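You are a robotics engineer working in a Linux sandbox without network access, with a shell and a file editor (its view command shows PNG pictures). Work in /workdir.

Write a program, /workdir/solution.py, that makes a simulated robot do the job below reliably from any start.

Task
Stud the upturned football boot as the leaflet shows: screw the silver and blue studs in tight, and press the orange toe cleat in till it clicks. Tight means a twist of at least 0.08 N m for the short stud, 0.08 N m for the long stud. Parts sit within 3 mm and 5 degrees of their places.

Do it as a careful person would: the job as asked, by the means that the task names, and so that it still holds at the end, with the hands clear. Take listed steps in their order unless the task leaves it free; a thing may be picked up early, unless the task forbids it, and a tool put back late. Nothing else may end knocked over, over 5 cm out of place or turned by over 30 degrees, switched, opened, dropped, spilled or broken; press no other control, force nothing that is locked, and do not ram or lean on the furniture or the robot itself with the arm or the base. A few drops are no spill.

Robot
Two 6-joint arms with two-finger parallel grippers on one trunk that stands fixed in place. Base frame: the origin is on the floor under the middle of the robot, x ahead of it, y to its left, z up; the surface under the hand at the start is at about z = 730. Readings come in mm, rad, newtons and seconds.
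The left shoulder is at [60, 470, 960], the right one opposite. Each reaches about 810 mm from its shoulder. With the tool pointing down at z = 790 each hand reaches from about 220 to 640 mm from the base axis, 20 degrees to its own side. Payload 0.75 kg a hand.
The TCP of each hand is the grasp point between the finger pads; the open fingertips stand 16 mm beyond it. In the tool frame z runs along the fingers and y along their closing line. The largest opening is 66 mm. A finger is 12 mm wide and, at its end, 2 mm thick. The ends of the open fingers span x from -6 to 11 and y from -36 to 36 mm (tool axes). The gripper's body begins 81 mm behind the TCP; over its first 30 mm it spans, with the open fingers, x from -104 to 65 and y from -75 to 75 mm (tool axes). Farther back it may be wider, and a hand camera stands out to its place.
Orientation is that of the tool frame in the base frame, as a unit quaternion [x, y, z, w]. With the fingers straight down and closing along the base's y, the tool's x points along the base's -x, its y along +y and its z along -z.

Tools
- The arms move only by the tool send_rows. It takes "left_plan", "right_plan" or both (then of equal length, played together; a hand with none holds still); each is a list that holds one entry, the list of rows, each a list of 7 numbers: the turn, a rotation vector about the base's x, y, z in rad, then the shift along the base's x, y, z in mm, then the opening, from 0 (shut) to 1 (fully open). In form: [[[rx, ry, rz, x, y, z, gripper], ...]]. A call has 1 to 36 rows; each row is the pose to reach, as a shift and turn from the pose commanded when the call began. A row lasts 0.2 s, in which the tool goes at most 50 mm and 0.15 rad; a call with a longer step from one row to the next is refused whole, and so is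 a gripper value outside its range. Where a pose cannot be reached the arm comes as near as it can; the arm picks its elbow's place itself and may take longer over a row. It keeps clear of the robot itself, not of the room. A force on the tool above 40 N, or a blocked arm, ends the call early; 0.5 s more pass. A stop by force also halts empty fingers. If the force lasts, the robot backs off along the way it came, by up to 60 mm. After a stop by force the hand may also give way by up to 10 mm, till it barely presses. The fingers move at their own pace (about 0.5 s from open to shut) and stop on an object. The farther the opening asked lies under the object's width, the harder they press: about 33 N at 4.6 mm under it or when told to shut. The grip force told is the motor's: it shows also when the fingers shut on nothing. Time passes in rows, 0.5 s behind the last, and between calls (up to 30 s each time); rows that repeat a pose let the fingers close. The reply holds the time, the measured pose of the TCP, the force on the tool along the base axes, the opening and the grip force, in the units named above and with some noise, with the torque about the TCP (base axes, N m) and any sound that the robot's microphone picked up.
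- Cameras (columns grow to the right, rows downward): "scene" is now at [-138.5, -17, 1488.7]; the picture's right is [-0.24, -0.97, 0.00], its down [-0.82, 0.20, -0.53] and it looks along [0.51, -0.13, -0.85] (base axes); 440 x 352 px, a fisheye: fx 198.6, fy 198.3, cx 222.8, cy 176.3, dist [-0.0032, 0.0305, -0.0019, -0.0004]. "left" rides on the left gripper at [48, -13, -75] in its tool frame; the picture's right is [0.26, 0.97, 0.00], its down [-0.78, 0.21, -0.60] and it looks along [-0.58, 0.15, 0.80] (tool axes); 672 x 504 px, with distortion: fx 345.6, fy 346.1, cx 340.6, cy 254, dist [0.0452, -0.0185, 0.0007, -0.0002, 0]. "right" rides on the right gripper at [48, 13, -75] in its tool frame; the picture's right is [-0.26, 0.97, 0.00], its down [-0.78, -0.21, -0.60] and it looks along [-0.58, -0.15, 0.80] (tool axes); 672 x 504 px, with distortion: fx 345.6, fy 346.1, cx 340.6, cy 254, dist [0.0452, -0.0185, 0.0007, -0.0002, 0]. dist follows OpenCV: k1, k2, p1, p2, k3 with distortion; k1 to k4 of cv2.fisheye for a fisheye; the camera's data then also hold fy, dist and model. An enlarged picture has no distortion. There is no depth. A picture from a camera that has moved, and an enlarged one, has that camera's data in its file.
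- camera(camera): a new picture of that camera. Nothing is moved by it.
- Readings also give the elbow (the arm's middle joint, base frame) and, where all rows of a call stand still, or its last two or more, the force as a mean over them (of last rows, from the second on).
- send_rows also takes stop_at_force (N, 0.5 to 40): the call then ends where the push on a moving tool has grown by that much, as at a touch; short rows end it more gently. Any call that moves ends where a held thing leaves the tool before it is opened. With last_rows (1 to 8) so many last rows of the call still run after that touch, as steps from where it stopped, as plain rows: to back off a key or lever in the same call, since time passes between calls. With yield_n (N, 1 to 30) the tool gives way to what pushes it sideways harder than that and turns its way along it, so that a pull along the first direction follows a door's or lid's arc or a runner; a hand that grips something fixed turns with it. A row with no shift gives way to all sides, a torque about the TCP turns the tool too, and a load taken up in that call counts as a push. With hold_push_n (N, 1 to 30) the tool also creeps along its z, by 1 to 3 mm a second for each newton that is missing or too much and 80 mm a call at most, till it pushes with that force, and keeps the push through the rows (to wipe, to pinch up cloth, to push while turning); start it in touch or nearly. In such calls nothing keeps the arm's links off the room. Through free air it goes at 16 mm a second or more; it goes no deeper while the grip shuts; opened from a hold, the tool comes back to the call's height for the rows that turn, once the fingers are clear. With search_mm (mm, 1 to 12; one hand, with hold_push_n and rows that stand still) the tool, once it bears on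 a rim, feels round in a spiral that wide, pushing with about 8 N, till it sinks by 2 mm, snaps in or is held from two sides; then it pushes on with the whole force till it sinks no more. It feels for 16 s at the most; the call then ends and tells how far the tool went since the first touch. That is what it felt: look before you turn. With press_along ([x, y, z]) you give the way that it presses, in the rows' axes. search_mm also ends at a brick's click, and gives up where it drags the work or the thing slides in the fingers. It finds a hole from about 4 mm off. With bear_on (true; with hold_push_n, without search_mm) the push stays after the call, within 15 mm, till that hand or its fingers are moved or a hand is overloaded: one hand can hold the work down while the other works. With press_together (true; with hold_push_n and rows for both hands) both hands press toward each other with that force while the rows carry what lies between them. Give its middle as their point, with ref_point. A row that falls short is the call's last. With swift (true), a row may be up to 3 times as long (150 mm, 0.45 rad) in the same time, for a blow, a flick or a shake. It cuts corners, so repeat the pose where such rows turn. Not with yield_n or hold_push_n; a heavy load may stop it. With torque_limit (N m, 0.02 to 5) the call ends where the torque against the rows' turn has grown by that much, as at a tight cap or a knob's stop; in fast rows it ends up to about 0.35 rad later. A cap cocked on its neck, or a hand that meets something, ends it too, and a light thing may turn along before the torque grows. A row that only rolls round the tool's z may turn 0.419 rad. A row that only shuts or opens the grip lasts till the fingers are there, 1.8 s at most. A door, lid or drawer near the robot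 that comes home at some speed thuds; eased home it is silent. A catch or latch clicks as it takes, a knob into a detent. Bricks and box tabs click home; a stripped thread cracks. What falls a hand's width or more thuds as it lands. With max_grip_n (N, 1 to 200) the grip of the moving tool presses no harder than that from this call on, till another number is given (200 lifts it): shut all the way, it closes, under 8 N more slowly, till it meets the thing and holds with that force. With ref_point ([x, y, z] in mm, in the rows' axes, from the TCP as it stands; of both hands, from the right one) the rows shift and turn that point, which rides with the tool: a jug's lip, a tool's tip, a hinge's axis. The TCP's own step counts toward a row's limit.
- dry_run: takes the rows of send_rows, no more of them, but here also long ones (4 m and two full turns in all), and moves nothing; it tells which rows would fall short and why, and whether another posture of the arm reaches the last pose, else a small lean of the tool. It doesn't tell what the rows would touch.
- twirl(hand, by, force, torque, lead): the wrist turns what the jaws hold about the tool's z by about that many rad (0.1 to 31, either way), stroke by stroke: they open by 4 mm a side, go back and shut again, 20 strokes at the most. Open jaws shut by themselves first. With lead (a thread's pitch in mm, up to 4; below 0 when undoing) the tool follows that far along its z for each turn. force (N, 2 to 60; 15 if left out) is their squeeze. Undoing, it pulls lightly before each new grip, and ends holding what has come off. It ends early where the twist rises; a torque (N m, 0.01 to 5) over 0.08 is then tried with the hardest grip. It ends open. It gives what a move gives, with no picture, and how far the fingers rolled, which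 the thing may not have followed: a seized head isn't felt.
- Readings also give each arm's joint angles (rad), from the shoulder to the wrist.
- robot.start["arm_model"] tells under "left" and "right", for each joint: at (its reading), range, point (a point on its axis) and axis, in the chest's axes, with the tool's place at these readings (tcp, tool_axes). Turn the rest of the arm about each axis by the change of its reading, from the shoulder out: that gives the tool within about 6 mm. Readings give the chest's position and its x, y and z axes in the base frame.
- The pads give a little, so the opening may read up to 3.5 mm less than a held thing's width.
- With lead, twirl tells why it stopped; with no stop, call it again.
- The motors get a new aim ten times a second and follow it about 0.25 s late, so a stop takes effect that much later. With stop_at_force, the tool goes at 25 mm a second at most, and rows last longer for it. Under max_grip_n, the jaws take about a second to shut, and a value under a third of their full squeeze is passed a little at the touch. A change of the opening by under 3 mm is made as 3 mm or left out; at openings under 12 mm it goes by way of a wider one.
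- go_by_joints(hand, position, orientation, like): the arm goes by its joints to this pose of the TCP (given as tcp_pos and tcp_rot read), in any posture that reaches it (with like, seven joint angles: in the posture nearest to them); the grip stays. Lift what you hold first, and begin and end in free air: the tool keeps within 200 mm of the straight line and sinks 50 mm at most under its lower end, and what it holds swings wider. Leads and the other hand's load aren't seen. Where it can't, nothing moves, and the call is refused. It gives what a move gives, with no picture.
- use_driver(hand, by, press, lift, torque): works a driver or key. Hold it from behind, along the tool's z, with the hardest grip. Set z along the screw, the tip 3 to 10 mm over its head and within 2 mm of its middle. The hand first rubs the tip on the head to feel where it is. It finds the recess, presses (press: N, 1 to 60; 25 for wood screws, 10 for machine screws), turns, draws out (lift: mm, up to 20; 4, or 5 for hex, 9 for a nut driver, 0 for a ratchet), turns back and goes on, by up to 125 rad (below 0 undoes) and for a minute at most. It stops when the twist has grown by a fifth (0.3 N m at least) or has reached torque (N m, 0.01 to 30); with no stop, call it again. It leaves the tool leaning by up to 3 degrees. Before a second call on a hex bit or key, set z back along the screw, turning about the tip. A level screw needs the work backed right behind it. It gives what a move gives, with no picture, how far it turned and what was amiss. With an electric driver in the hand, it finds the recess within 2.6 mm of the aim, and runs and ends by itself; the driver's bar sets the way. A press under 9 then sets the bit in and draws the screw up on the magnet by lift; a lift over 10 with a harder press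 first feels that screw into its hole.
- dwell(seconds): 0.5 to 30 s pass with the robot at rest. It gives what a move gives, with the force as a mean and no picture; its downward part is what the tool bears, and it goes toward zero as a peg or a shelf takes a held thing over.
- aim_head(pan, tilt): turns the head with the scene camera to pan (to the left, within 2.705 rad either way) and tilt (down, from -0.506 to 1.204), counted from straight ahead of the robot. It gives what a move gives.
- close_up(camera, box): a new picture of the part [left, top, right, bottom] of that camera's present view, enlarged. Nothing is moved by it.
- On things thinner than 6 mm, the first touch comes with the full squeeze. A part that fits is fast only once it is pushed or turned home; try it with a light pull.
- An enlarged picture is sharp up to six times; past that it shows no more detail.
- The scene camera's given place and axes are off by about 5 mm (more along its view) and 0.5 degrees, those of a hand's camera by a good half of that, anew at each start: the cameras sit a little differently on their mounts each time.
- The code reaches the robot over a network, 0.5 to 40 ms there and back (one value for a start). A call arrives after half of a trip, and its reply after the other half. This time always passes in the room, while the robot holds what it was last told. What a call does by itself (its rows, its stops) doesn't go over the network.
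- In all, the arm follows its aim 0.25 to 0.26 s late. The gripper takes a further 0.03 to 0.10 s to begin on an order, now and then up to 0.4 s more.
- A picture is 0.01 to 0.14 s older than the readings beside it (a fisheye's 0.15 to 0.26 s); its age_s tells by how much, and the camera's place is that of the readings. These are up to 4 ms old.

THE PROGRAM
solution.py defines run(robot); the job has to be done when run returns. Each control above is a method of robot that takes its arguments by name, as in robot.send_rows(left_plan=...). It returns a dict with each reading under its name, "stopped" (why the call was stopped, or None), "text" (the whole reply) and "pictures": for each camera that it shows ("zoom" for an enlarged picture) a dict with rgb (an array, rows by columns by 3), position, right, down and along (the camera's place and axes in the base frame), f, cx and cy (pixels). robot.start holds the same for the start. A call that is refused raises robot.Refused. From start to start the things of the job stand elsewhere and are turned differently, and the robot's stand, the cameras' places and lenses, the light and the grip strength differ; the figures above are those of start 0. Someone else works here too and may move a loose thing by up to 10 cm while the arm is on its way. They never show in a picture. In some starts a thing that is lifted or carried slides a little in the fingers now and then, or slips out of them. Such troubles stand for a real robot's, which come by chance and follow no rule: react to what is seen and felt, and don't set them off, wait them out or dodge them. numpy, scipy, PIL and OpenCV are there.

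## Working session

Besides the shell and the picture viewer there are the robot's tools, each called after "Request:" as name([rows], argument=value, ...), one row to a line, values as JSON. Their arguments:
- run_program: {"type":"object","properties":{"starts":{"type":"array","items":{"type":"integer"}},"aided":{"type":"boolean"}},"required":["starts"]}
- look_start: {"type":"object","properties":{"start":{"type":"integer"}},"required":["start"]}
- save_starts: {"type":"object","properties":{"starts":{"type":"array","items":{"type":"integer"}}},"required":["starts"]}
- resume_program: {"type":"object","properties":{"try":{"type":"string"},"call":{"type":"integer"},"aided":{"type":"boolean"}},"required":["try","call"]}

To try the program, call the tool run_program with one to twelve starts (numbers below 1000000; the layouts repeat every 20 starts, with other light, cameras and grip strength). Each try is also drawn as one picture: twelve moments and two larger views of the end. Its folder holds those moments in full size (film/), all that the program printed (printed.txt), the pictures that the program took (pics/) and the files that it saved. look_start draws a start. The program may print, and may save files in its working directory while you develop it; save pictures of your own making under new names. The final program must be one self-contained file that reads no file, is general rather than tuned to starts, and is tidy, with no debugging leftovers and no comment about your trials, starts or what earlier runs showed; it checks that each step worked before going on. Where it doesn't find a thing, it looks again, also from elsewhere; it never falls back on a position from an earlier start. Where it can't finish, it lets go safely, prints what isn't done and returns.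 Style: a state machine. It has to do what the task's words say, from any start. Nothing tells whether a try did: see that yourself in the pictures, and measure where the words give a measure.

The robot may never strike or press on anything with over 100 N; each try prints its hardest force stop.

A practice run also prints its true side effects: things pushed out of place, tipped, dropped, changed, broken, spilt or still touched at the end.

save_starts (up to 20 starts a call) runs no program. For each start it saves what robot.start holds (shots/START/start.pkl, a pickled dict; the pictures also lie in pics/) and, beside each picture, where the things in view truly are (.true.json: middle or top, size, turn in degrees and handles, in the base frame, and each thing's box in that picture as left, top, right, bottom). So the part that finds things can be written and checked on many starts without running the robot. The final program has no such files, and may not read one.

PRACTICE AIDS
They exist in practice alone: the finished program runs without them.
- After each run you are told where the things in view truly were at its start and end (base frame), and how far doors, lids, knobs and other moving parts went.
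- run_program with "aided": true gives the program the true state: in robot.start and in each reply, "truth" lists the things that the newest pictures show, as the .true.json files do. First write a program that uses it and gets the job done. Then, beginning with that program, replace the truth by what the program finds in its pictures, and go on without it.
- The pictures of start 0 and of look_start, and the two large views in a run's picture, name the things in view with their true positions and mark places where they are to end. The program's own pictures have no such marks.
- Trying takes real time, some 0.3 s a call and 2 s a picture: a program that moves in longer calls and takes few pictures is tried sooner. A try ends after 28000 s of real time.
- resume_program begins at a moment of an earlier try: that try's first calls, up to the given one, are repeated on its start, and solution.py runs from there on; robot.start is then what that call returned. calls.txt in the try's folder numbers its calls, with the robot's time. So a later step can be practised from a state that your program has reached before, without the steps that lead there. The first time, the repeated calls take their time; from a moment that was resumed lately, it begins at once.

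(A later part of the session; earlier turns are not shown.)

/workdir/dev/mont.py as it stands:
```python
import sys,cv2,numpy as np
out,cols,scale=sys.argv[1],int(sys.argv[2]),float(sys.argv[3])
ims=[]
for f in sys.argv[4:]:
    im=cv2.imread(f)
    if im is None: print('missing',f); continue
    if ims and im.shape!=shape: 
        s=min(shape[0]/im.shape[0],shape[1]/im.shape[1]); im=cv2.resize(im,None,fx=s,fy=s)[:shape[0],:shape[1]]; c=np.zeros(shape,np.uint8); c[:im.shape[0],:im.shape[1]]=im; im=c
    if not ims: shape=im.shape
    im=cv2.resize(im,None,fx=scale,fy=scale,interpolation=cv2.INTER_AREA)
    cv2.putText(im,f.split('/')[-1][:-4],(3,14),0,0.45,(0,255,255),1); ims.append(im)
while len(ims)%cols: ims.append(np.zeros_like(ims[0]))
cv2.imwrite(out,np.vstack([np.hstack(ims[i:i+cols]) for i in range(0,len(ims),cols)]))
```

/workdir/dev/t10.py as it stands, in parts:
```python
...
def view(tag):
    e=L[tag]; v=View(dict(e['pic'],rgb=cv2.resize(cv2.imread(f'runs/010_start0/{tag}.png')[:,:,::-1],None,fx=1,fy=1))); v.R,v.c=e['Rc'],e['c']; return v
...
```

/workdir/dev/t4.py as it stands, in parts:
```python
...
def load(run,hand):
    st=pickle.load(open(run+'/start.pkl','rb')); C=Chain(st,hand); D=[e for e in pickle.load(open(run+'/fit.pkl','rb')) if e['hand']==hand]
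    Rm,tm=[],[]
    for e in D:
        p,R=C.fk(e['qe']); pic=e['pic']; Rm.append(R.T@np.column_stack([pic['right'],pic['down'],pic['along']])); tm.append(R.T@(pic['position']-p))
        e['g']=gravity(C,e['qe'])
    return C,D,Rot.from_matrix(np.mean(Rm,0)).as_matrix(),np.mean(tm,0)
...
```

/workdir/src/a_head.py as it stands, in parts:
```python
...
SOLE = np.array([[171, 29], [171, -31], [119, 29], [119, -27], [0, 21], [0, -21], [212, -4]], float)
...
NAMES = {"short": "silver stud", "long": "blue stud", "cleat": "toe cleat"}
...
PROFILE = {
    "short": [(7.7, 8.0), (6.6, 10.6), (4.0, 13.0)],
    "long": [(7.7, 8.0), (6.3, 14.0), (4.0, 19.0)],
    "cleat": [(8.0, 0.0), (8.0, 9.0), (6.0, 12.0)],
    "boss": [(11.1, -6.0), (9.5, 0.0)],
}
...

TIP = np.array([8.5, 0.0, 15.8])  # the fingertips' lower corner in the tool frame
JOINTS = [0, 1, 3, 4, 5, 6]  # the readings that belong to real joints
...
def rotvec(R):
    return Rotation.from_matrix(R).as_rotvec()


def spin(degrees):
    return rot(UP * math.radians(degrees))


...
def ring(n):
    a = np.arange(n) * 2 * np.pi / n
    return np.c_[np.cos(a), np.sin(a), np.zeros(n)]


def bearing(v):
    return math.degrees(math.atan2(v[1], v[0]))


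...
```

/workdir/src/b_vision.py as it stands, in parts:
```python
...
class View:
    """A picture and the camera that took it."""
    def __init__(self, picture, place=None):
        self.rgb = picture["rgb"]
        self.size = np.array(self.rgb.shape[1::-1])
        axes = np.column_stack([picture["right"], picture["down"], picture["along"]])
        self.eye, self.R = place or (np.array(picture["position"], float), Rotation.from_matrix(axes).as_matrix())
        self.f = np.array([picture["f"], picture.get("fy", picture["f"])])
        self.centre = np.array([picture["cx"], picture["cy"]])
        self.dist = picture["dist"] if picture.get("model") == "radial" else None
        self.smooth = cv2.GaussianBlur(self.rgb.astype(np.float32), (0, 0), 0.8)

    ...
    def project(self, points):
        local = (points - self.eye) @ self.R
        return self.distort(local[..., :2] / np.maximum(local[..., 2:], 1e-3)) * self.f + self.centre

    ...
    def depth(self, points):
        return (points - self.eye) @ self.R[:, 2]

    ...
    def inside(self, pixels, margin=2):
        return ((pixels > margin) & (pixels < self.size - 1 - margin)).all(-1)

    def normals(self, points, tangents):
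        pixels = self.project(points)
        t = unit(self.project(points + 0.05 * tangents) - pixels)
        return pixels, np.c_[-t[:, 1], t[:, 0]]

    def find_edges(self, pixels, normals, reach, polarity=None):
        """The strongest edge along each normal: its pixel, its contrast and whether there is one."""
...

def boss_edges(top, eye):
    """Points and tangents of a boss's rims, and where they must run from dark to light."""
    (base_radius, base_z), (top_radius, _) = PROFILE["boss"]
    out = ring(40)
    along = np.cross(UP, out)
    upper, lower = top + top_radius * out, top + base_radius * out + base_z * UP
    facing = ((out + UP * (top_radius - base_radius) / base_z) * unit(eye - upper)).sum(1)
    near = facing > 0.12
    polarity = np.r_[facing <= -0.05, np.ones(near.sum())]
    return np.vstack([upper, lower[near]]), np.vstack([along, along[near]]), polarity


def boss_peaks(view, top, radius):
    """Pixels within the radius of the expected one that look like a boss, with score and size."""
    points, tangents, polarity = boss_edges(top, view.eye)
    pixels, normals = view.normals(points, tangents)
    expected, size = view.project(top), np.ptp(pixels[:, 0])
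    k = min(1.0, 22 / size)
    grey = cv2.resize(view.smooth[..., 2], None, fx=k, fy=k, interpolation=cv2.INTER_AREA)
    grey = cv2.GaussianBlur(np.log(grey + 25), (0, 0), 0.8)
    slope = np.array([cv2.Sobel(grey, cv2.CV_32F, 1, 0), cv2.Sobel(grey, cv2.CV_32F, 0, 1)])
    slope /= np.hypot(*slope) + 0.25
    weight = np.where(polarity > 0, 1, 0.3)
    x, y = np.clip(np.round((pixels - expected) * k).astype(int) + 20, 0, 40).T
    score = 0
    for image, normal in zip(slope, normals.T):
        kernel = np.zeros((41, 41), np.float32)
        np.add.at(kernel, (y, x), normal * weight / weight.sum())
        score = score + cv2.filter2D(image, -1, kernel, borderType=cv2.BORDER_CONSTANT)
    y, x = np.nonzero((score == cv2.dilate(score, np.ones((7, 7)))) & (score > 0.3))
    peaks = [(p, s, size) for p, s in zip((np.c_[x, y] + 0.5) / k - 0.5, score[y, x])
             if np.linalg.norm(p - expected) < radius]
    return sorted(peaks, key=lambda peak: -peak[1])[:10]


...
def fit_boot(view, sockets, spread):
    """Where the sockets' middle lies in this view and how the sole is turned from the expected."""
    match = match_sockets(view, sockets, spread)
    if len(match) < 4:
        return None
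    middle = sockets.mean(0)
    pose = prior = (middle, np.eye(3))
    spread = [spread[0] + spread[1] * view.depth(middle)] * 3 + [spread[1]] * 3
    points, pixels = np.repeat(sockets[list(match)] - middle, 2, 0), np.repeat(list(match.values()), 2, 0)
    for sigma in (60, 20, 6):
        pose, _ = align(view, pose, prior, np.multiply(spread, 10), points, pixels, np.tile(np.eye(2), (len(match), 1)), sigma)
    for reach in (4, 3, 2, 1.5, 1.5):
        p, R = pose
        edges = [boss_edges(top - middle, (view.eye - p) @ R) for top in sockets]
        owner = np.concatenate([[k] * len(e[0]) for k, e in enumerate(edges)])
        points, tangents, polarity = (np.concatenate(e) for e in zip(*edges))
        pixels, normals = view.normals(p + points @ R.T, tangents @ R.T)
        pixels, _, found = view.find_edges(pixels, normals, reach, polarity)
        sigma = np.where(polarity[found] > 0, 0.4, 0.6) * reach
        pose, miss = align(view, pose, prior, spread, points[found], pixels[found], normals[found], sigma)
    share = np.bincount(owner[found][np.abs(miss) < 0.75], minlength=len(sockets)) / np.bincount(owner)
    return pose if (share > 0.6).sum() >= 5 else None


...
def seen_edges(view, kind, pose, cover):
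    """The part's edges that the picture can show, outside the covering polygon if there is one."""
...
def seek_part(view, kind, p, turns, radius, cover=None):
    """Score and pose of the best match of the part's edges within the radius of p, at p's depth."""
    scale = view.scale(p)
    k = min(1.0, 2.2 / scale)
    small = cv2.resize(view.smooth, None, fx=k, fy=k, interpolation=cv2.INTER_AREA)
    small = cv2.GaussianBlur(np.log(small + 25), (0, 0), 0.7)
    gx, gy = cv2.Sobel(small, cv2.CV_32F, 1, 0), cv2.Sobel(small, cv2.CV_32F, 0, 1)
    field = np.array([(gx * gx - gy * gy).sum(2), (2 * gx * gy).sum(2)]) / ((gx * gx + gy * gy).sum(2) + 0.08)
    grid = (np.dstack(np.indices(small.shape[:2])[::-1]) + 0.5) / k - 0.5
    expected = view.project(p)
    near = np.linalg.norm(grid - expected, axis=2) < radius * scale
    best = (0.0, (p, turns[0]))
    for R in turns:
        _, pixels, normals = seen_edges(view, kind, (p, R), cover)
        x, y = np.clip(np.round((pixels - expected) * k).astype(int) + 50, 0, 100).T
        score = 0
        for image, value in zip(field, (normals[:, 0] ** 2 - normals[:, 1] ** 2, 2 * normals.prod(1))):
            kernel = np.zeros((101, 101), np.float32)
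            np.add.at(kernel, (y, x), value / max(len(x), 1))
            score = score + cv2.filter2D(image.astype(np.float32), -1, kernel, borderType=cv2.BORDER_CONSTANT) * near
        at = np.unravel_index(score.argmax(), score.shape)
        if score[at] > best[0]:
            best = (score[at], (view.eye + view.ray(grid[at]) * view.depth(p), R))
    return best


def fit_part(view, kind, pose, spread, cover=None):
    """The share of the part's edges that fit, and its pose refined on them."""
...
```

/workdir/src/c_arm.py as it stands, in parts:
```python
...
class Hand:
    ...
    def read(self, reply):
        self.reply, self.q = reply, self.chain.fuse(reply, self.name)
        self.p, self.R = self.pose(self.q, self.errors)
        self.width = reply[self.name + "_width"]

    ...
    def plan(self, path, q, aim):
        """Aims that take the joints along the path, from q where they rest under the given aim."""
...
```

```bash
cd /workdir/runs; python ../dev/mont.py /tmp/m.png 4 0.6 013_start5/v00[2-9].jpg 013_start1/v00[2-9].jpg; python ../dev/mont.py /tmp/m2.png 4 0.9 013_start[0-5]/v000.jpg 013_start[0-5]/v001.jpg; ls 013_start0
```

```text
calls.txt
film
film.png
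log.pkl
pics
printed.txt
solution.py
v000.jpg
v001.jpg
v002.jpg
v003.jpg
v004.jpg
v005.jpg
v006.jpg
v007.jpg
v008.jpg
v009.jpg
v010.jpg
v011.jpg
v012.jpg
v013.jpg
v014.jpg
v015.jpg
v016.jpg
v017.jpg
v018.jpg
v019.jpg
v020.jpg
v021.jpg
v022.jpg
v023.jpg
v024.jpg
v025.jpg
v026.jpg
v027.jpg
```

View /tmp/m.png

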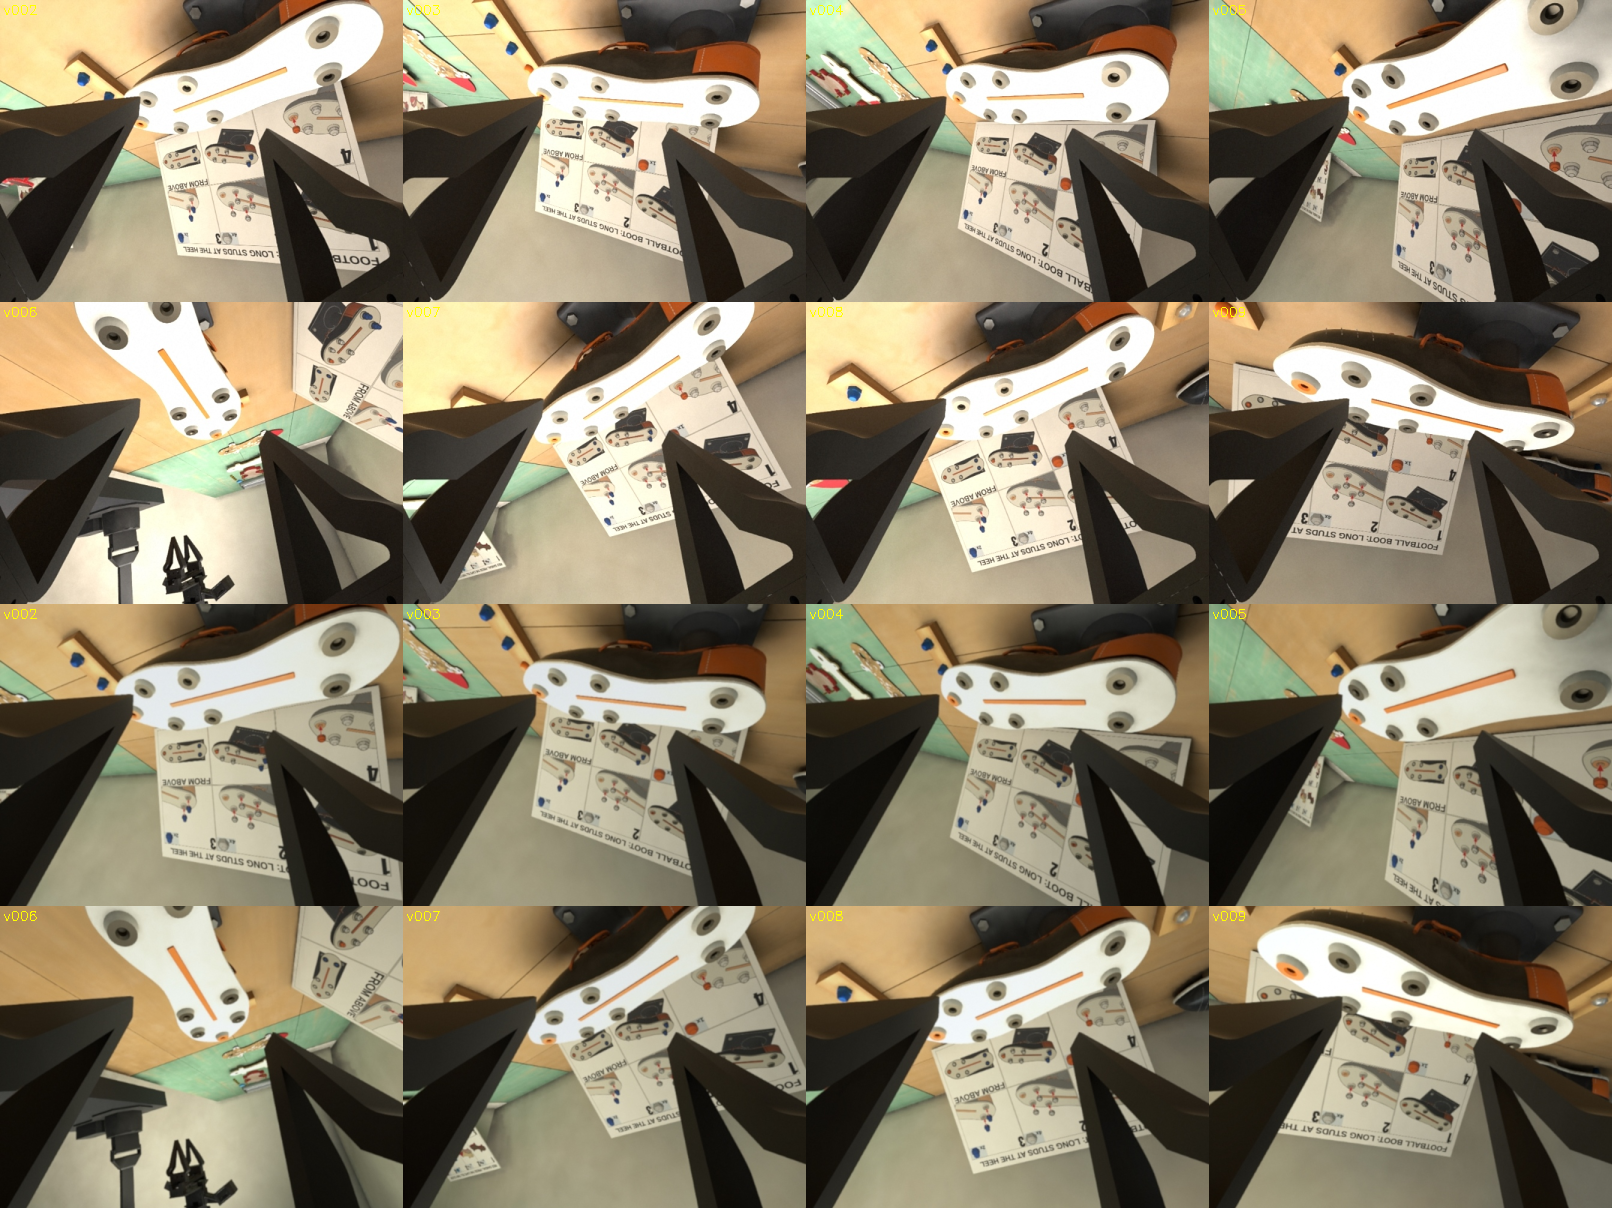

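View /tmp/m2.png

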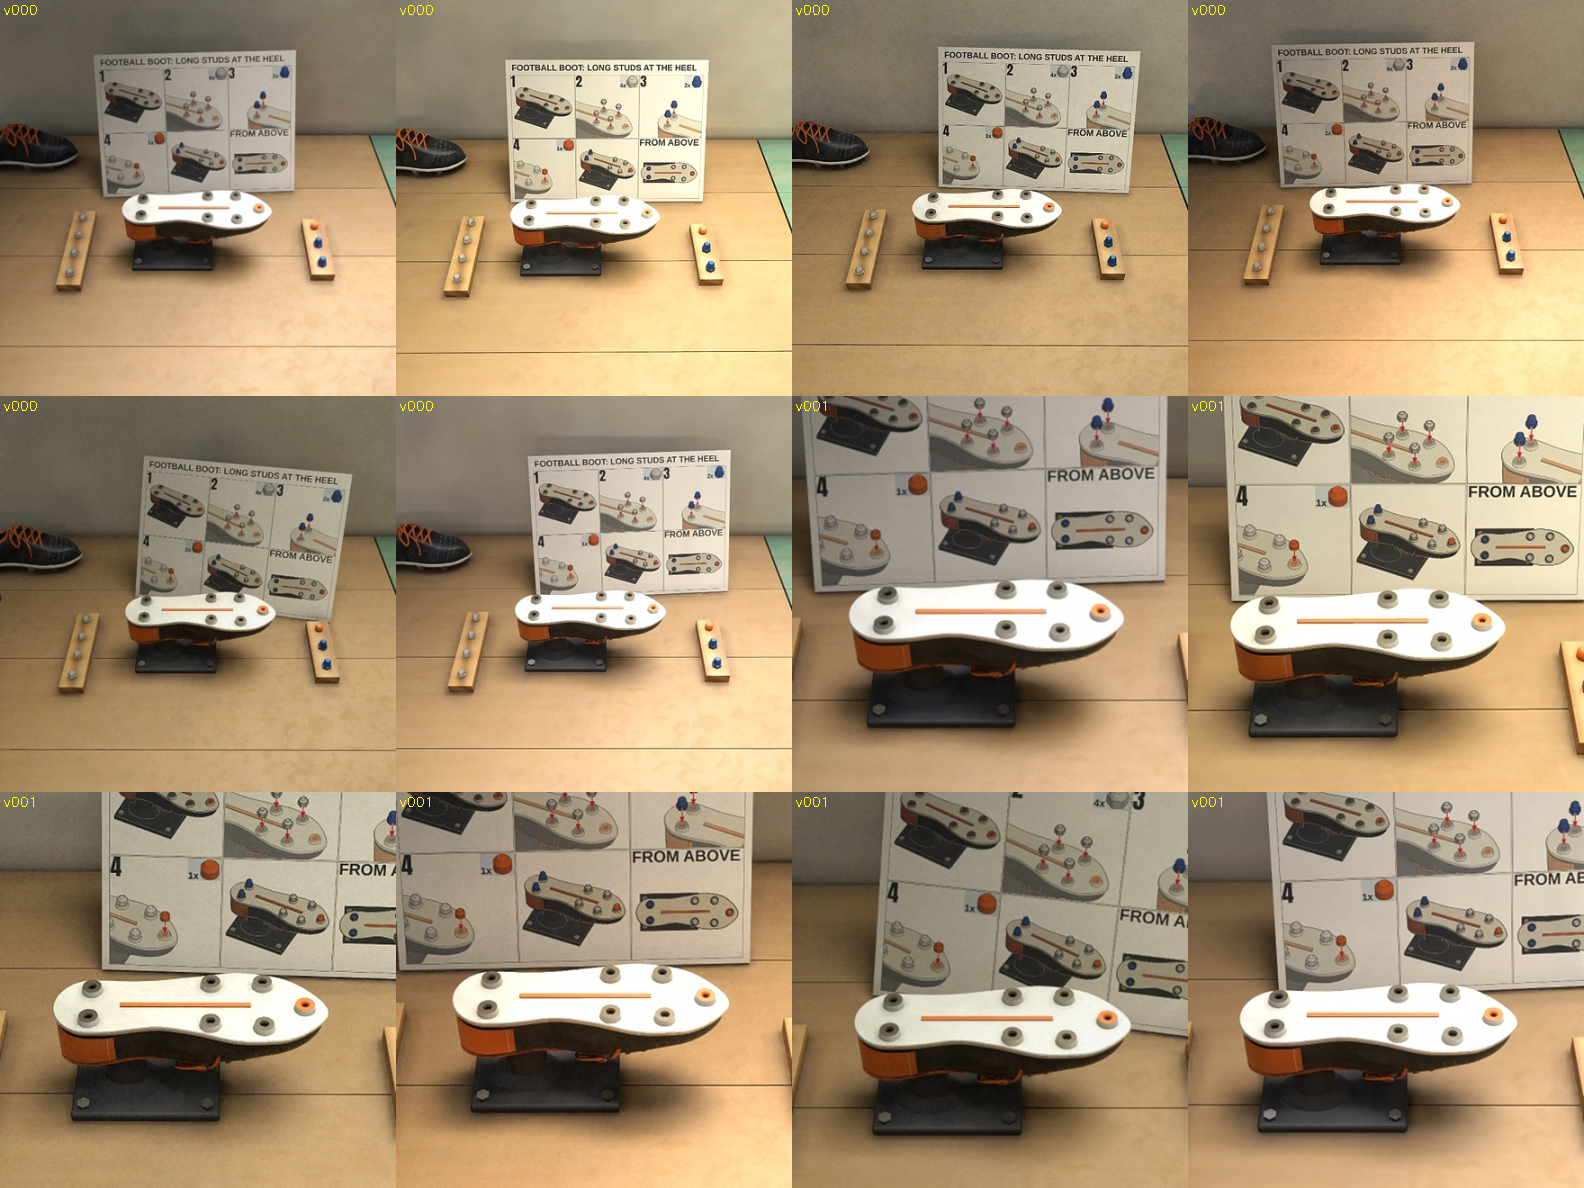

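```bash
cd /workdir; cat > dev/off.py <<'EOF'
import glob,pickle,sys,time
for f in sorted(glob.glob('/workdir/src/*.py')): exec(compile(open(f).read(),f,'exec'))
np.set_printoptions(precision=2, suppress=True, linewidth=200)
def views(run):
    out=[]
    for e in pickle.load(open(run+'/log.pkl','rb')):
        pic=dict(rgb=cv2.imread(f"{run}/{e['tag']}.jpg")[:,:,::-1],right=e['R'][:,0],down=e['R'][:,1],along=e['R'][:,2],position=e['eye'],f=e['f'][0],fy=e['f'][1],cx=e['centre'][0],cy=e['centre'][1],dist=e['dist'],model='radial' if e['dist'] is not None else None)
        v=View(pic); v.e=e; v.tag=e['tag']; out.append(v)
    return out
def draw(v,kind,pose,im=None):
    im=np.ascontiguousarray(v.rgb[:,:,::-1]) if im is None else im
    for u in seen_edges(v,kind,pose,None)[1]: cv2.circle(im,tuple(np.round(u*16).astype(int)),12,(0,255,0),-1,cv2.LINE_AA,4)
    return im
SW=np.c_[557+SOLE[:,1],119-SOLE[:,0],858+0*SOLE[:,0]]
EOF
cat > dev/t14.py <<'EOF'
exec(open('dev/off.py').read())
src=open('src/b_vision.py').read(); exec(src.replace("return pose if (share > 0.6).sum() >= 5 else None","return pose, share, match"))
for run in ('runs/013_start5','runs/013_start1'):
  for v in views(run)[2:10]:
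    r=fit_boot(v,SW,(20,0.07))
    print(v.tag, r and (r[1], list(r[2]), r[0][0]-SW.mean(0), np.degrees(rotvec(r[0][1]))))
EOF
python dev/t14.py; cd runs; python ../dev/mont.py /tmp/m.png 4 0.6 013_start0/v01[0-2].jpg 013_start0/v02[1-7].jpg 013_start4/v01[01].jpg 013_start4/v02[12].jpg 013_start5/v01[01].jpg 013_start5/v02[1267].jpg
```

```text
v002 (array([0.53, 0.37, 0.42, 0.43, 0.77, 0.7 , 0.28]), [0, 1, 2, 3, 4, 5, 6], array([ 7.57, -2.19, -5.16]), array([-0.53,  1.34,  2.62]))
v003 (array([0.39, 0.39, 0.57, 0.45, 0.78, 0.7 , 0.41]), [0, 1, 2, 3, 4, 5, 6], array([ 9.76, -0.12, -5.31]), array([-1.13,  1.4 ,  2.13]))
v004 (array([0.55, 0.43, 0.48, 0.48, 0.78, 0.79, 0.44]), [0, 1, 2, 3, 4, 5, 6], array([ 6.05, -4.8 , -6.63]), array([-0.46,  1.84,  1.85]))
v005 (array([0.75, 0.67, 0.75, 0.6 , 0.9 , 0.34, 0.5 ]), [0, 1, 2, 3, 4, 5, 6], array([ 4.16, -6.68, -4.61]), array([0.31, 2.31, 2.01]))
v006 (array([0.55, 0.52, 0.58, 0.58, 0.36, 0.89, 0.37]), [0, 1, 2, 3, 4, 5, 6], array([-8.99, -0.49, -0.35]), array([-0.18,  0.06,  0.08]))
v007 (array([0.42, 0.37, 0.63, 0.43, 0.68, 0.62, 0.31]), [0, 1, 2, 3, 4, 5, 6], array([5.67, 3.5 , 2.7 ]), array([-0.88, -0.58,  0.39]))
v008 (array([0.5 , 0.35, 0.54, 0.42, 0.47, 0.62, 0.25]), [0, 1, 2, 3, 4, 5, 6], array([4.07, 6.55, 0.71]), array([-0.69, -0.3 ,  0.69]))
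v009 (array([0.76, 0.67, 0.9 , 0.78, 0.61, 0.83, 0.67]), [0, 1, 2, 3, 4, 5, 6], array([ 5.62, 10.11,  2.74]), array([-0.71, -0.58,  0.95]))
v002 (array([0.75, 0.67, 0.77, 0.84, 0.77, 0.8 , 0.33]), [0, 1, 2, 3, 4, 5, 6], array([-0.9 ,  3.7 , -2.88]), array([ 3.62, -1.01, -2.98]))
v003 (array([0.63, 0.75, 0.82, 0.72, 0.82, 0.87, 0.47]), [0, 1, 2, 3, 4, 5, 6], array([-0.85,  0.45, -0.18]), array([-0.07,  0.1 ,  0.13]))
v004 (array([0.67, 0.77, 0.68, 0.7 , 0.67, 0.79, 0.51]), [0, 1, 2, 3, 4, 5, 6], array([-0.69,  0.2 ,  0.72]), array([ 0.03, -0.06, -0.21]))
v005 (array([0.71, 0.64, 0.7 , 0.8 , 0.73, 0.31, 0.48]), [0, 1, 2, 3, 4, 5, 6], array([ 0.01,  0.63, -0.5 ]), array([ 0.1 ,  0.13, -0.12]))
v006 (array([0.63, 0.6 , 0.63, 0.72, 0.2 , 0.87, 0.46]), [0, 1, 2, 3, 5, 6], array([ 0.14,  0.14, -0.62]), array([-0.06, -0.39,  0.01]))
v007 (array([0.65, 0.68, 0.62, 0.73, 0.78, 0.75, 0.51]), [0, 1, 2, 3, 4, 5, 6], array([ 0.46,  0.84, -0.14]), array([-0.14, -0.16,  0.1 ]))
v008 (array([0.83, 0.78, 0.57, 0.75, 0.72, 0.77, 0.45]), [0, 1, 2, 3, 4, 5, 6], array([ 0.19,  0.63, -0.44]), array([ 0.08, -0.05,  0.11]))
v009 (array([0.46, 0.8 , 0.67, 0.77, 0.54, 0.66, 0.69]), [0, 1, 2, 3, 4, 5, 6], array([ 0.19, -0.12,  0.06]), array([-0.14, -0.3 ,  0.08]))
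```

View /tmp/m.png

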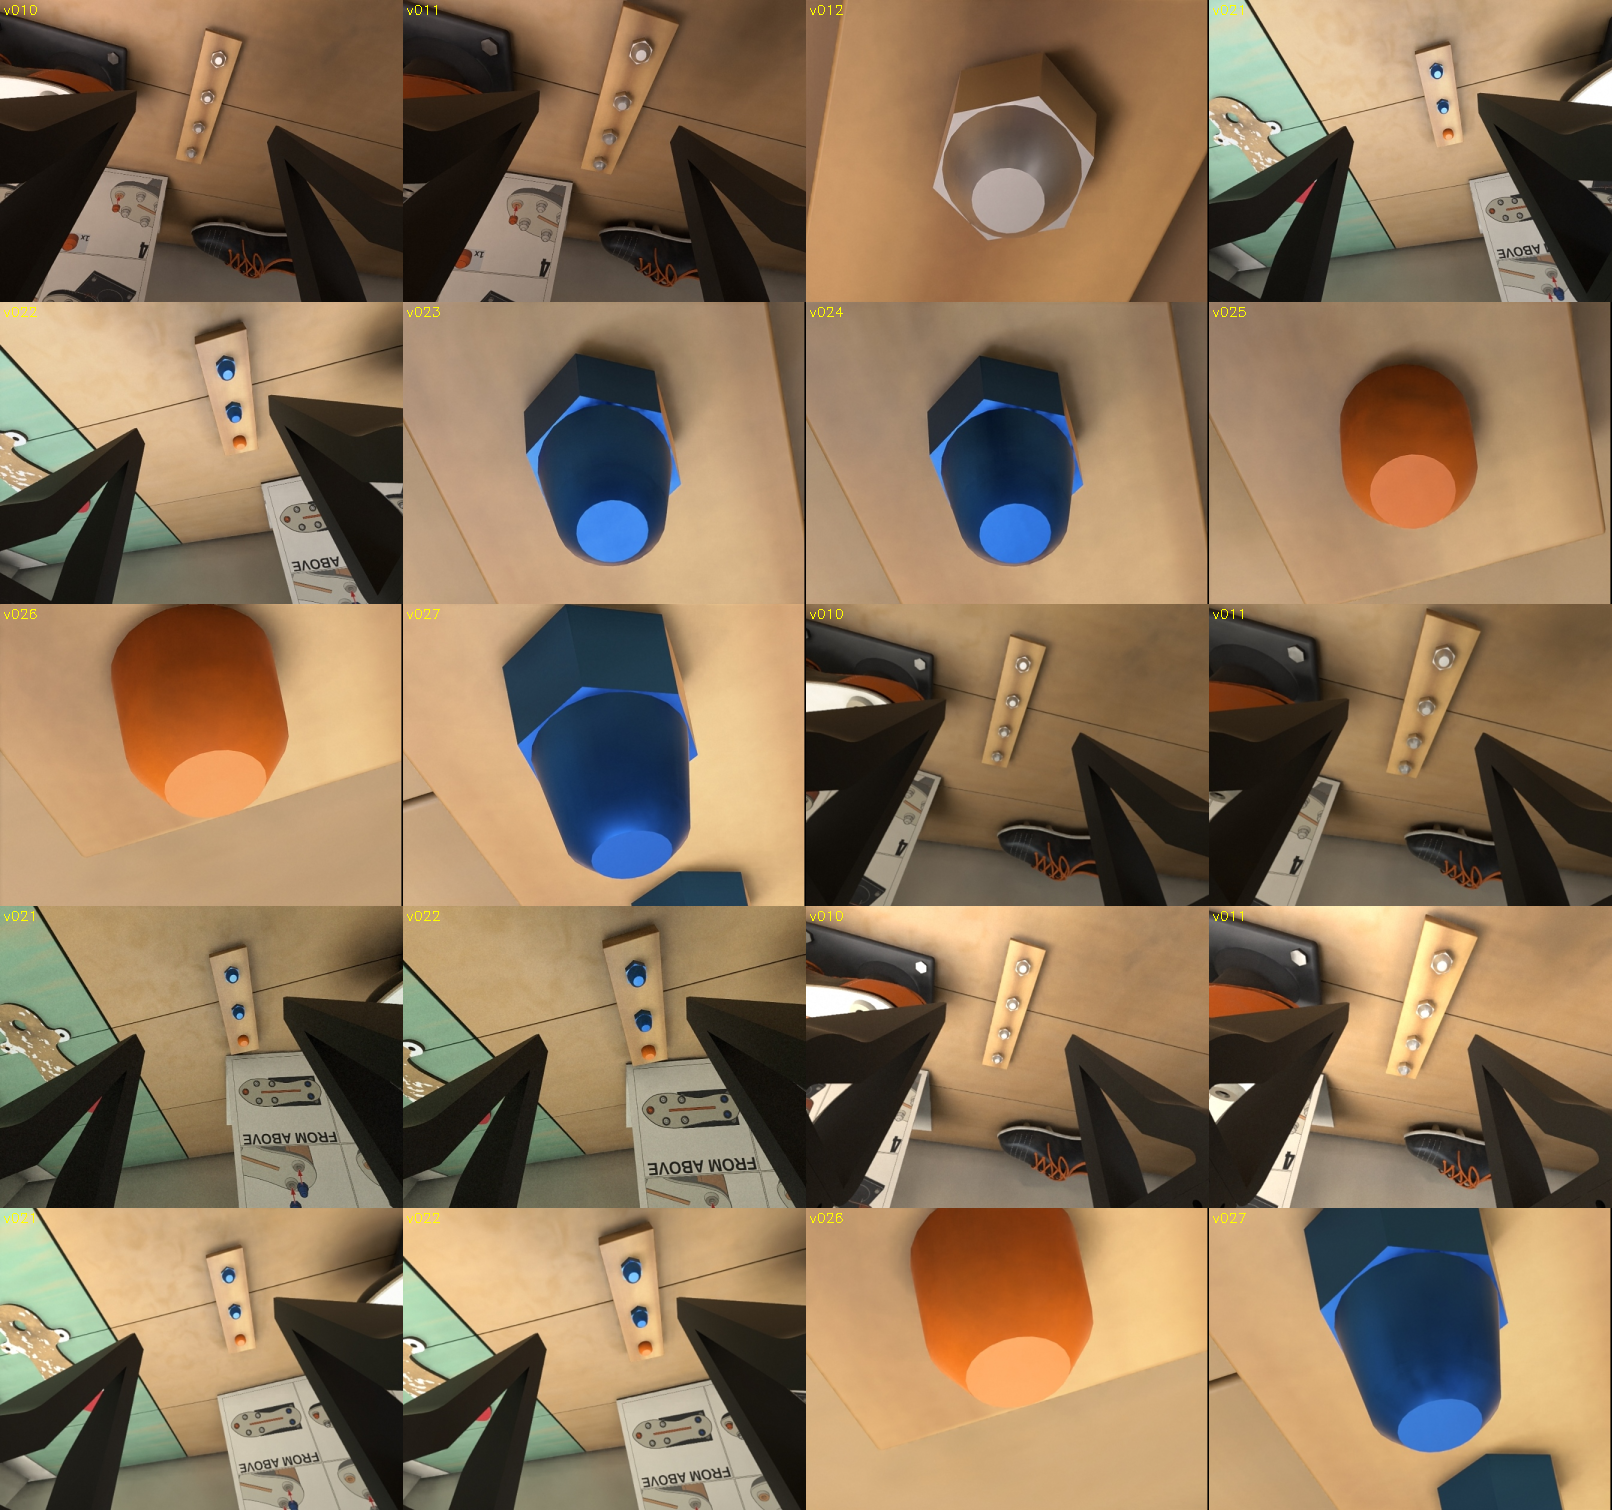

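```bash
cd /workdir; cat > dev/t15.py <<'EOF'
exec(open('dev/off.py').read())
from scipy.optimize import minimize
V={r:views(f'runs/013_start{r}') for r in (0,3,4)}
def cost(kind,D,show=False):
    t=0; ims=[]
    for i,(v,pose) in enumerate(D):
        share,pose=fit_part(v,kind,pose,(1,1,1,.01,.01,.1)); 
        pts,px,n=seen_edges(v,kind,pose,None); m,g,ok=v.find_edges(px,n,0.8*v.scale(pose[0])); ok&=g>8
        d=np.where(ok,np.linalg.norm(m-px,axis=1)/v.scale(pose[0]),1); t+=np.minimum(d,0.5).mean()
        if show: print(kind,v.tag,share,pose[0],np.degrees(rotvec(pose[1]))); cv2.imwrite(f'/tmp/{kind}{i}.png',draw(v,kind,pose))
    return t/len(D)
def start(kind,sel):
    D=[]
    for r in V:
        for i,P in sel:
            v=V[r][i]; s,pose=seek_part(v,kind,np.array(P,float),[spin(a) for a in range(-30,30,8)],8); D.append((v,fit_part(v,kind,pose,(3,3,3,.01,.01,.2))[1]))
    return D
def opt(kind,sel,f,x0):
    PROFILE[kind]=f(x0); D=start(kind,sel)
    def c(x): PROFILE[kind]=f(x); return cost(kind,D)
    s=minimize(c,x0,method='Nelder-Mead',options=dict(maxfev=90,initial_simplex=np.vstack([x0,x0+0.5*np.eye(len(x0))]))); print(kind,s.x,s.fun); PROFILE[kind]=f(s.x); cost(kind,D,True)
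opt('long',[(23,(509,-215,750)),(27,(509,-215,750))],lambda x:[(x[0],8),(x[1],x[2]),(x[3],x[4])],np.array([7.6,5.8,17,4,19]))
opt('cleat',[(25,(605,-215,750)),(26,(605,-215,750))],lambda x:[(8,0),(x[0],x[1]),(x[2],x[3])],np.array([7.6,8.5,4.7,12]))
EOF
time python dev/t15.py; python dev/mont.py /tmp/m.png 4 0.6 /tmp/long[0-3].png /tmp/cleat[0-3].png
```

```text
long [ 7.8   6.2  17.05  3.99 19.07] 0.1188169347404635
long v023 0.9119170984455959 [ 509.11 -215.19  749.65] [-0.04 -0.2   0.1 ]
long v027 0.875 [ 509.04 -215.04  749.98] [-0.05 -0.02  0.19]
long v023 0.865979381443299 [ 507.4  -214.59  750.08] [-0.03 -0.01 -0.05]
long v027 0.7616580310880829 [ 507.18 -214.46  749.72] [-0.16  0.02 -0.04]
long v023 0.8860103626943006 [ 509.13 -215.35  749.98] [-0.16 -0.3  -0.06]
long v027 0.711340206185567 [ 508.69 -214.86  749.87] [-0.11 -0.12 -0.11]
cleat [ 7.9   7.84  4.94 11.85] 0.09866897727180511
cleat v025 0.9166666666666666 [ 604.45 -215.24  751.15] [  0.03  -0.28 -13.97]
cleat v026 0.8928571428571429 [ 603.87 -214.87  750.61] [-0.1  -0.24 18.01]
cleat v025 0.9285714285714286 [ 602.7  -215.12  750.47] [-0.1  -0.22  1.99]
cleat v026 0.8452380952380952 [ 602.65 -215.08  750.6 ] [ -0.12  -0.23 -14.  ]
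cleat v025 0.9642857142857143 [ 604.51 -215.    751.05] [-0.05 -0.3  10.03]
cleat v026 0.5952380952380952 [ 603.16 -214.81  751.55] [ 0.13  0.04 26.57]
real	0m22.488s
user	0m22.042s
sys	0m0.467s
```

View /tmp/m.png

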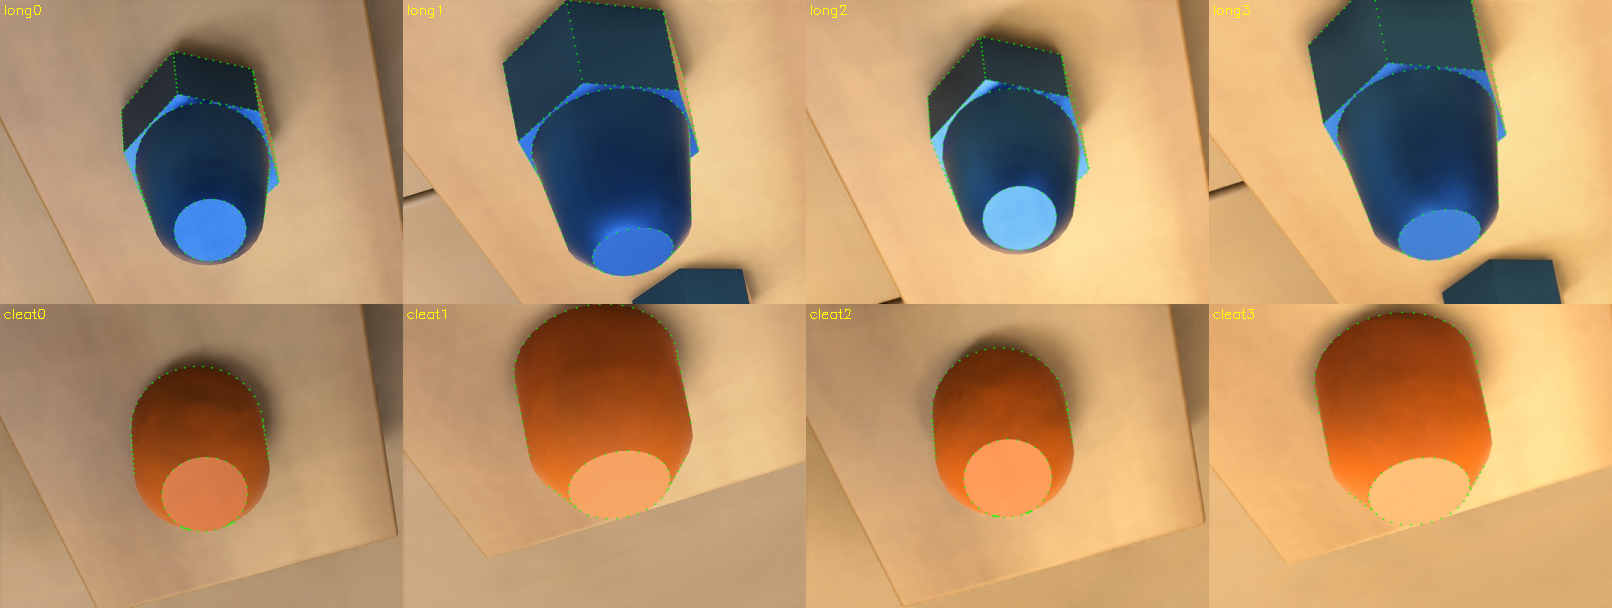

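```bash
cd /workdir; python - <<'EOF'
s=open('src/a_head.py').read()
s=s.replace('[(7.7, 8.0), (6.6, 10.6), (4.0, 13.0)]','[(7.8, 8.0), (6.3, 11.0), (4.0, 13.0)]').replace('[(7.7, 8.0), (6.3, 14.0), (4.0, 19.0)]','[(7.8, 8.0), (6.2, 17.0), (4.0, 19.0)]').replace('[(8.0, 0.0), (8.0, 9.0), (6.0, 12.0)]','[(8.0, 0.0), (8.0, 8.0), (5.0, 12.0)]')
s=s.replace('TIP = np.array','TABLE = 730.0\nBENCH = np.array([[200, -520], [820, 520]])  # the part of the table that is searched\n\nTIP = np.array')
open('src/a_head.py','w').write(s)
s=open('src/b_vision.py').read()
s=s.replace("""        pixels, normals = view.normals(p + points @ R.T, tangents @ R.T)
        pixels, _, found = view.find_edges(pixels, normals, reach, polarity)
        sigma""","""        expected, normals = view.normals(p + points @ R.T, tangents @ R.T)
        pixels, _, found = view.find_edges(expected, normals, reach, polarity)
        outer = found & (polarity > 0)
        if outer.sum() < 50:
            return None
        glare = np.median(((pixels - expected) * normals).sum(1)[outer])
        pixels -= glare * normals * polarity[:, None]
        sigma""")
s=s.replace("return pose if (share > 0.6).sum() >= 5 else None","return pose if (share > 0.5).sum() >= 5 else None")
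s=s.replace('''    def normals(self, points''','''    def plan(self, z):
        """The log colours of the bench as if seen from above at level z, a pixel to 2 mm."""
        x, y = np.meshgrid(*(np.arange(low, high, 2.0) for low, high in BENCH.T), indexing="ij")
        points = np.dstack([x, y, np.full_like(x, z)])
        pixels = self.project(points).astype(np.float32)
        seen = self.inside(pixels) & (self.depth(points) > 0.6 * np.linalg.norm(points - self.eye, axis=2))
        colours = cv2.remap(self.smooth, pixels, None, cv2.INTER_LINEAR, borderMode=cv2.BORDER_REPLICATE)
        return points, np.log(colours + 12), seen

    def normals(self, points''')
s=s.replace('''def boss_edges(top, eye):''','''def blur(image, sigma):
    return cv2.GaussianBlur(image, (0, 0), sigma)


def summits(score, least, count):
    """Indices of the highest local peaks, best first."""
    rows, columns = np.nonzero((score == cv2.dilate(score, np.ones((9, 9)))) & (score > least))
    order = np.argsort(-score[rows, columns])[:count]
    return rows[order], columns[order]


def find_sockets(view):
    """The tops of the seven bosses, from their pattern of dark spots on the white sole, or None."""
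    level = TABLE + 120
    points, colours, seen = view.plan(level)
    blue = np.exp(colours[..., 2])
    darkness = (cv2.morphologyEx(blur(blue, 1), cv2.MORPH_CLOSE, np.ones((17, 17))) - blur(blue, 2)) * seen
    at = summits(darkness, 20, 120)
    spots, strength, model = points[at][:, :2] @ [1, 1j], darkness[at], SOLE @ [1, 1j]
    best, best_score = None, 0
    for heel in spots:
        for stretch in (spots - heel) / (model[0] - model[5]):
            if abs(abs(stretch) - 1) > 0.15:
                continue
            miss = np.abs(heel + stretch * (model - model[5])[:, None] - spots)
            score = (strength[miss.argmin(1)] * np.maximum(1 - (miss.min(1) / 8) ** 2, 0)).sum()
            if miss.min(1).max() < 7 and score > best_score:
                best, best_score = spots[miss.argmin(1)], score
    if best is None:
        return None
    (stretch, origin), *_ = np.linalg.lstsq(np.c_[model, np.ones(len(model))], best, rcond=None)
    flat = origin + stretch * model
    return view.eye + (np.c_[flat.real, flat.imag, np.full(len(flat), level)] - view.eye) / abs(stretch)


def find_blobs(view, kind):
    """Places that stand out from the wood all round them by the part's colour, best first."""
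    points, colours, seen = view.plan(TABLE + 25)
    blueness = colours[..., 2] - colours[..., 0]
    tint = blur(-blueness if kind == "cleat" else blueness, 1.8)
    around = np.sort([np.roll(tint, shift, (0, 1)) for shift in np.round(10 * ring(12)[:, :2]).astype(int)], 0)
    contrast = (tint - around[-3]) * seen
    at = summits(contrast, 0.5 if kind == "long" else 0.12, 12)
    lit = np.exp(blur(colours.max(2), 6))[at] > 60
    return points[at][lit & ((contrast[at] < 0.8) | (kind != "short"))]


def boss_edges(top, eye):''')
s=s.replace("cv2.GaussianBlur(self.rgb.astype(np.float32), (0, 0), 0.8)","blur(self.rgb.astype(np.float32), 0.8)").replace("cv2.GaussianBlur(np.log(grey + 25), (0, 0), 0.8)","blur(np.log(grey + 25), 0.8)").replace("cv2.GaussianBlur(np.log(small + 25), (0, 0), 0.7)","blur(np.log(small + 25), 0.7)")
open('src/b_vision.py','w').write(s)
EOF
cat > dev/t16.py <<'EOF'
exec(open('dev/off.py').read())
for r in range(6):
    V=views(f'runs/013_start{r}'); t=time.time(); S=find_sockets(V[0]); print(r,'scene',None if S is None else ((S-SW).mean(0),bearing(S[4]-S[0])-bearing(SW[4]-SW[0])),'%.2f'%(time.time()-t))
    print('   seen',[int(fit_boot(v,SW,(20,0.07)) is not None) for v in V if v.e['hand']!='scene' and v.dist is not None])
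    for kind in NAMES: print('   scene',kind,find_blobs(V[0],kind)[:,:2].astype(int).tolist())
    for v in V:
        if v.dist is not None and abs(v.e['p'][1])>200 and v.e['p'][2]>900 and v.e['Rt'][2,2]<-0.99:
            for kind in NAMES: print('  ',v.e['hand'],kind,find_blobs(v,kind)[:,:2].astype(int).tolist())
EOF
python dev/t16.py
```

```text
0 scene (array([ 5.02,  0.1 , -3.36]), -0.1155910913625462) 0.04
   seen [1, 1, 1, 1, 1, 1, 1, 1, 0, 0, 1, 1, 1, 1, 1, 1, 1, 1, 0, 0]
   scene short [[810, 330], [492, 254], [538, 254], [586, 254], [634, 254], [652, -126], [812, -192], [810, 456]]
   scene long [[566, -216], [516, -216]]
   scene cleat [[604, -214], [662, -106], [798, 162], [478, -222], [478, -204], [586, 118], [660, 90], [454, 258], [452, 232], [594, 142], [768, 156]]
   left short [[632, 256], [810, 328], [576, 68], [584, 256], [534, 256], [486, 256], [582, 40], [810, 224]]
   left long []
   left cleat [[554, 118], [800, 142], [560, 54], [556, 68], [768, 146], [788, 194], [794, 208]]
   right short [[500, -506], [816, -182], [564, -516], [654, -402], [522, -520], [606, -514]]
   right long [[556, -216], [506, -216]]
   right cleat [[600, -216], [680, -512], [664, -490], [808, -156], [480, -224], [482, -202], [574, -494]]
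1 scene (array([  1.18,  12.03, -14.34]), 0.27637097170776315) 0.04
   seen [1, 1, 1, 1, 1, 1, 1, 1, 0, 0, 1, 1, 1, 1, 1, 1, 1, 1, 0, 0]
   scene short [[572, 266], [618, 266], [524, 266], [476, 264], [634, -108], [606, -188], [816, 32]]
   scene long [[550, -200], [504, -200]]
   scene cleat [[588, -198], [774, 130], [792, 36], [644, -90], [464, -202], [554, 34], [464, -188], [438, 242], [746, 126], [780, -62], [614, -44], [768, -200]]
   left short [[578, 72], [630, 256], [582, 256], [534, 256], [486, 256], [810, 322], [582, 34]]
   left long []
   left cleat [[798, 92], [554, 122], [560, 52], [556, 66], [554, 12], [762, 100], [784, 146], [790, 156]]
   right short [[556, -216], [506, -216], [572, -12], [808, -92], [500, -508], [772, -100], [524, -520], [636, -400], [816, -218], [616, -204], [804, -224], [562, -520]]
   right long [[556, -216], [506, -216]]
   right cleat [[598, -216], [652, -504], [786, -206], [664, -518], [790, -166], [790, -120], [790, -140]]
2 scene (array([ 9.92,  2.41, -6.14]), -0.12452449341824945) 0.04
   seen [1, 1, 1, 1, 1, 1, 1, 1, 1, 0, 0, 1, 1, 1, 1, 1, 1, 1, 1, 0, 0]
   scene short [[494, 258], [542, 258], [638, 258], [590, 258], [814, 338], [652, -124], [810, 466], [812, 442], [814, -288], [810, 410]]
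   scene long [[564, -212], [518, -214]]
   scene cleat [[664, -104], [606, -210], [664, 82], [662, 94], [480, -220], [478, -194], [664, 40], [588, 122], [792, 60], [662, -28], [456, 236]]
   left short [[630, 256], [582, 256], [534, 256], [486, 256], [580, 72], [810, 336], [810, 456]]
   left long []
   left cleat [[558, 114], [562, 54], [560, 98]]
   right short [[500, -508], [786, -162], [628, -404], [520, -518], [586, -32], [562, -520]]
   right long [[554, -216], [506, -216]]
   right cleat [[598, -216], [650, -510], [796, -270], [800, -230], [800, -194]]
3 scene (array([10.57, -1.95,  7.63]), -0.26242946943092704) 0.04
   seen [1, 1, 1, 1, 1, 1, 1, 1, 0, 0, 1, 1, 1, 1, 1, 1, 1, 1, 0, 0]
   scene short [[506, 256], [604, 256], [654, 256], [556, 256], [670, -130]]
   scene long [[582, -220], [532, -220]]
   scene cleat [[622, -220], [682, -110], [490, -228], [490, -206], [650, -64], [680, 90], [800, 182], [612, 126], [468, 234], [680, 36], [680, 58]]
   left short [[632, 256], [584, 256], [536, 256], [576, 68], [486, 256], [810, 336], [810, 462], [582, 42], [814, 254]]
   left long []
   left cleat [[556, 112], [558, 96], [560, 54], [556, 68], [818, 170], [780, 172], [552, 8], [798, 218], [668, 508], [616, -10]]
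   right short [[556, -216], [506, -216], [498, -508], [564, -518], [526, -520], [616, -206], [642, -400]]
   right long [[556, -216], [506, -216]]
   right cleat [[598, -216], [678, -518], [666, -504], [654, -486], [814, -130], [574, -494], [480, -200], [478, -218]]
4 scene (array([-3.43, -6.71, -8.14]), 0.0935005547996468) 0.03
   seen [1, 1, 1, 1, 1, 1, 1, 1, 0, 0, 1, 1, 1, 1, 1, 1, 1, 1, 0, 0]
   scene short [[478, 246], [572, 246], [526, 246], [620, 246], [810, 294], [818, -26], [798, -16]]
   scene long [[552, -222], [502, -222]]
   scene cleat [[648, -114], [590, -220], [768, 80], [768, -14], [464, -206], [466, -230], [578, 132], [572, 116], [644, 82], [442, 226], [738, -108]]
   left short [[630, 256], [578, 78], [584, 256], [534, 256], [486, 256], [812, 324], [810, -62], [810, 458], [810, 142]]
   left long []
   left cleat [[560, 54], [564, 114], [556, 70], [556, 126], [798, -50], [794, 126]]
   right short [[502, -506], [588, -16], [718, -122], [752, -116], [566, -518], [524, -520], [658, -404]]
   right long [[558, -216], [508, -216]]
   right cleat [[600, -216], [710, -228], [730, -144], [720, -192]]
5 scene (array([ 0.9 ,  3.31, -9.57]), 0.09264287658422177) 0.04
   seen [1, 1, 1, 1, 1, 1, 1, 1, 0, 0, 1, 1, 1, 1, 1, 1, 1, 1, 0, 0]
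   scene short [[480, 258], [574, 258], [622, 258], [528, 258], [638, -122], [810, 312], [810, -274]]
   scene long [[552, -212], [504, -212]]
   scene cleat [[592, -210], [650, -102], [778, 74], [556, 24], [800, -20], [464, -196], [466, -216], [748, 72], [576, 126], [444, 236], [582, 148], [796, -120]]
   left short [[582, 80], [632, 256], [586, 256], [810, 334], [536, 254], [488, 256], [810, 458], [696, 140]]
   left long []
   left cleat [[562, 56], [566, 114], [558, 128], [552, 6], [672, 480], [786, 102]]
   right short [[502, -506], [788, -150], [524, -520], [564, -518], [644, -400]]
   right long [[556, -214], [508, -214]]
   right cleat [[600, -216], [676, -510], [810, -256], [654, -484], [818, -98], [574, -494]]
```

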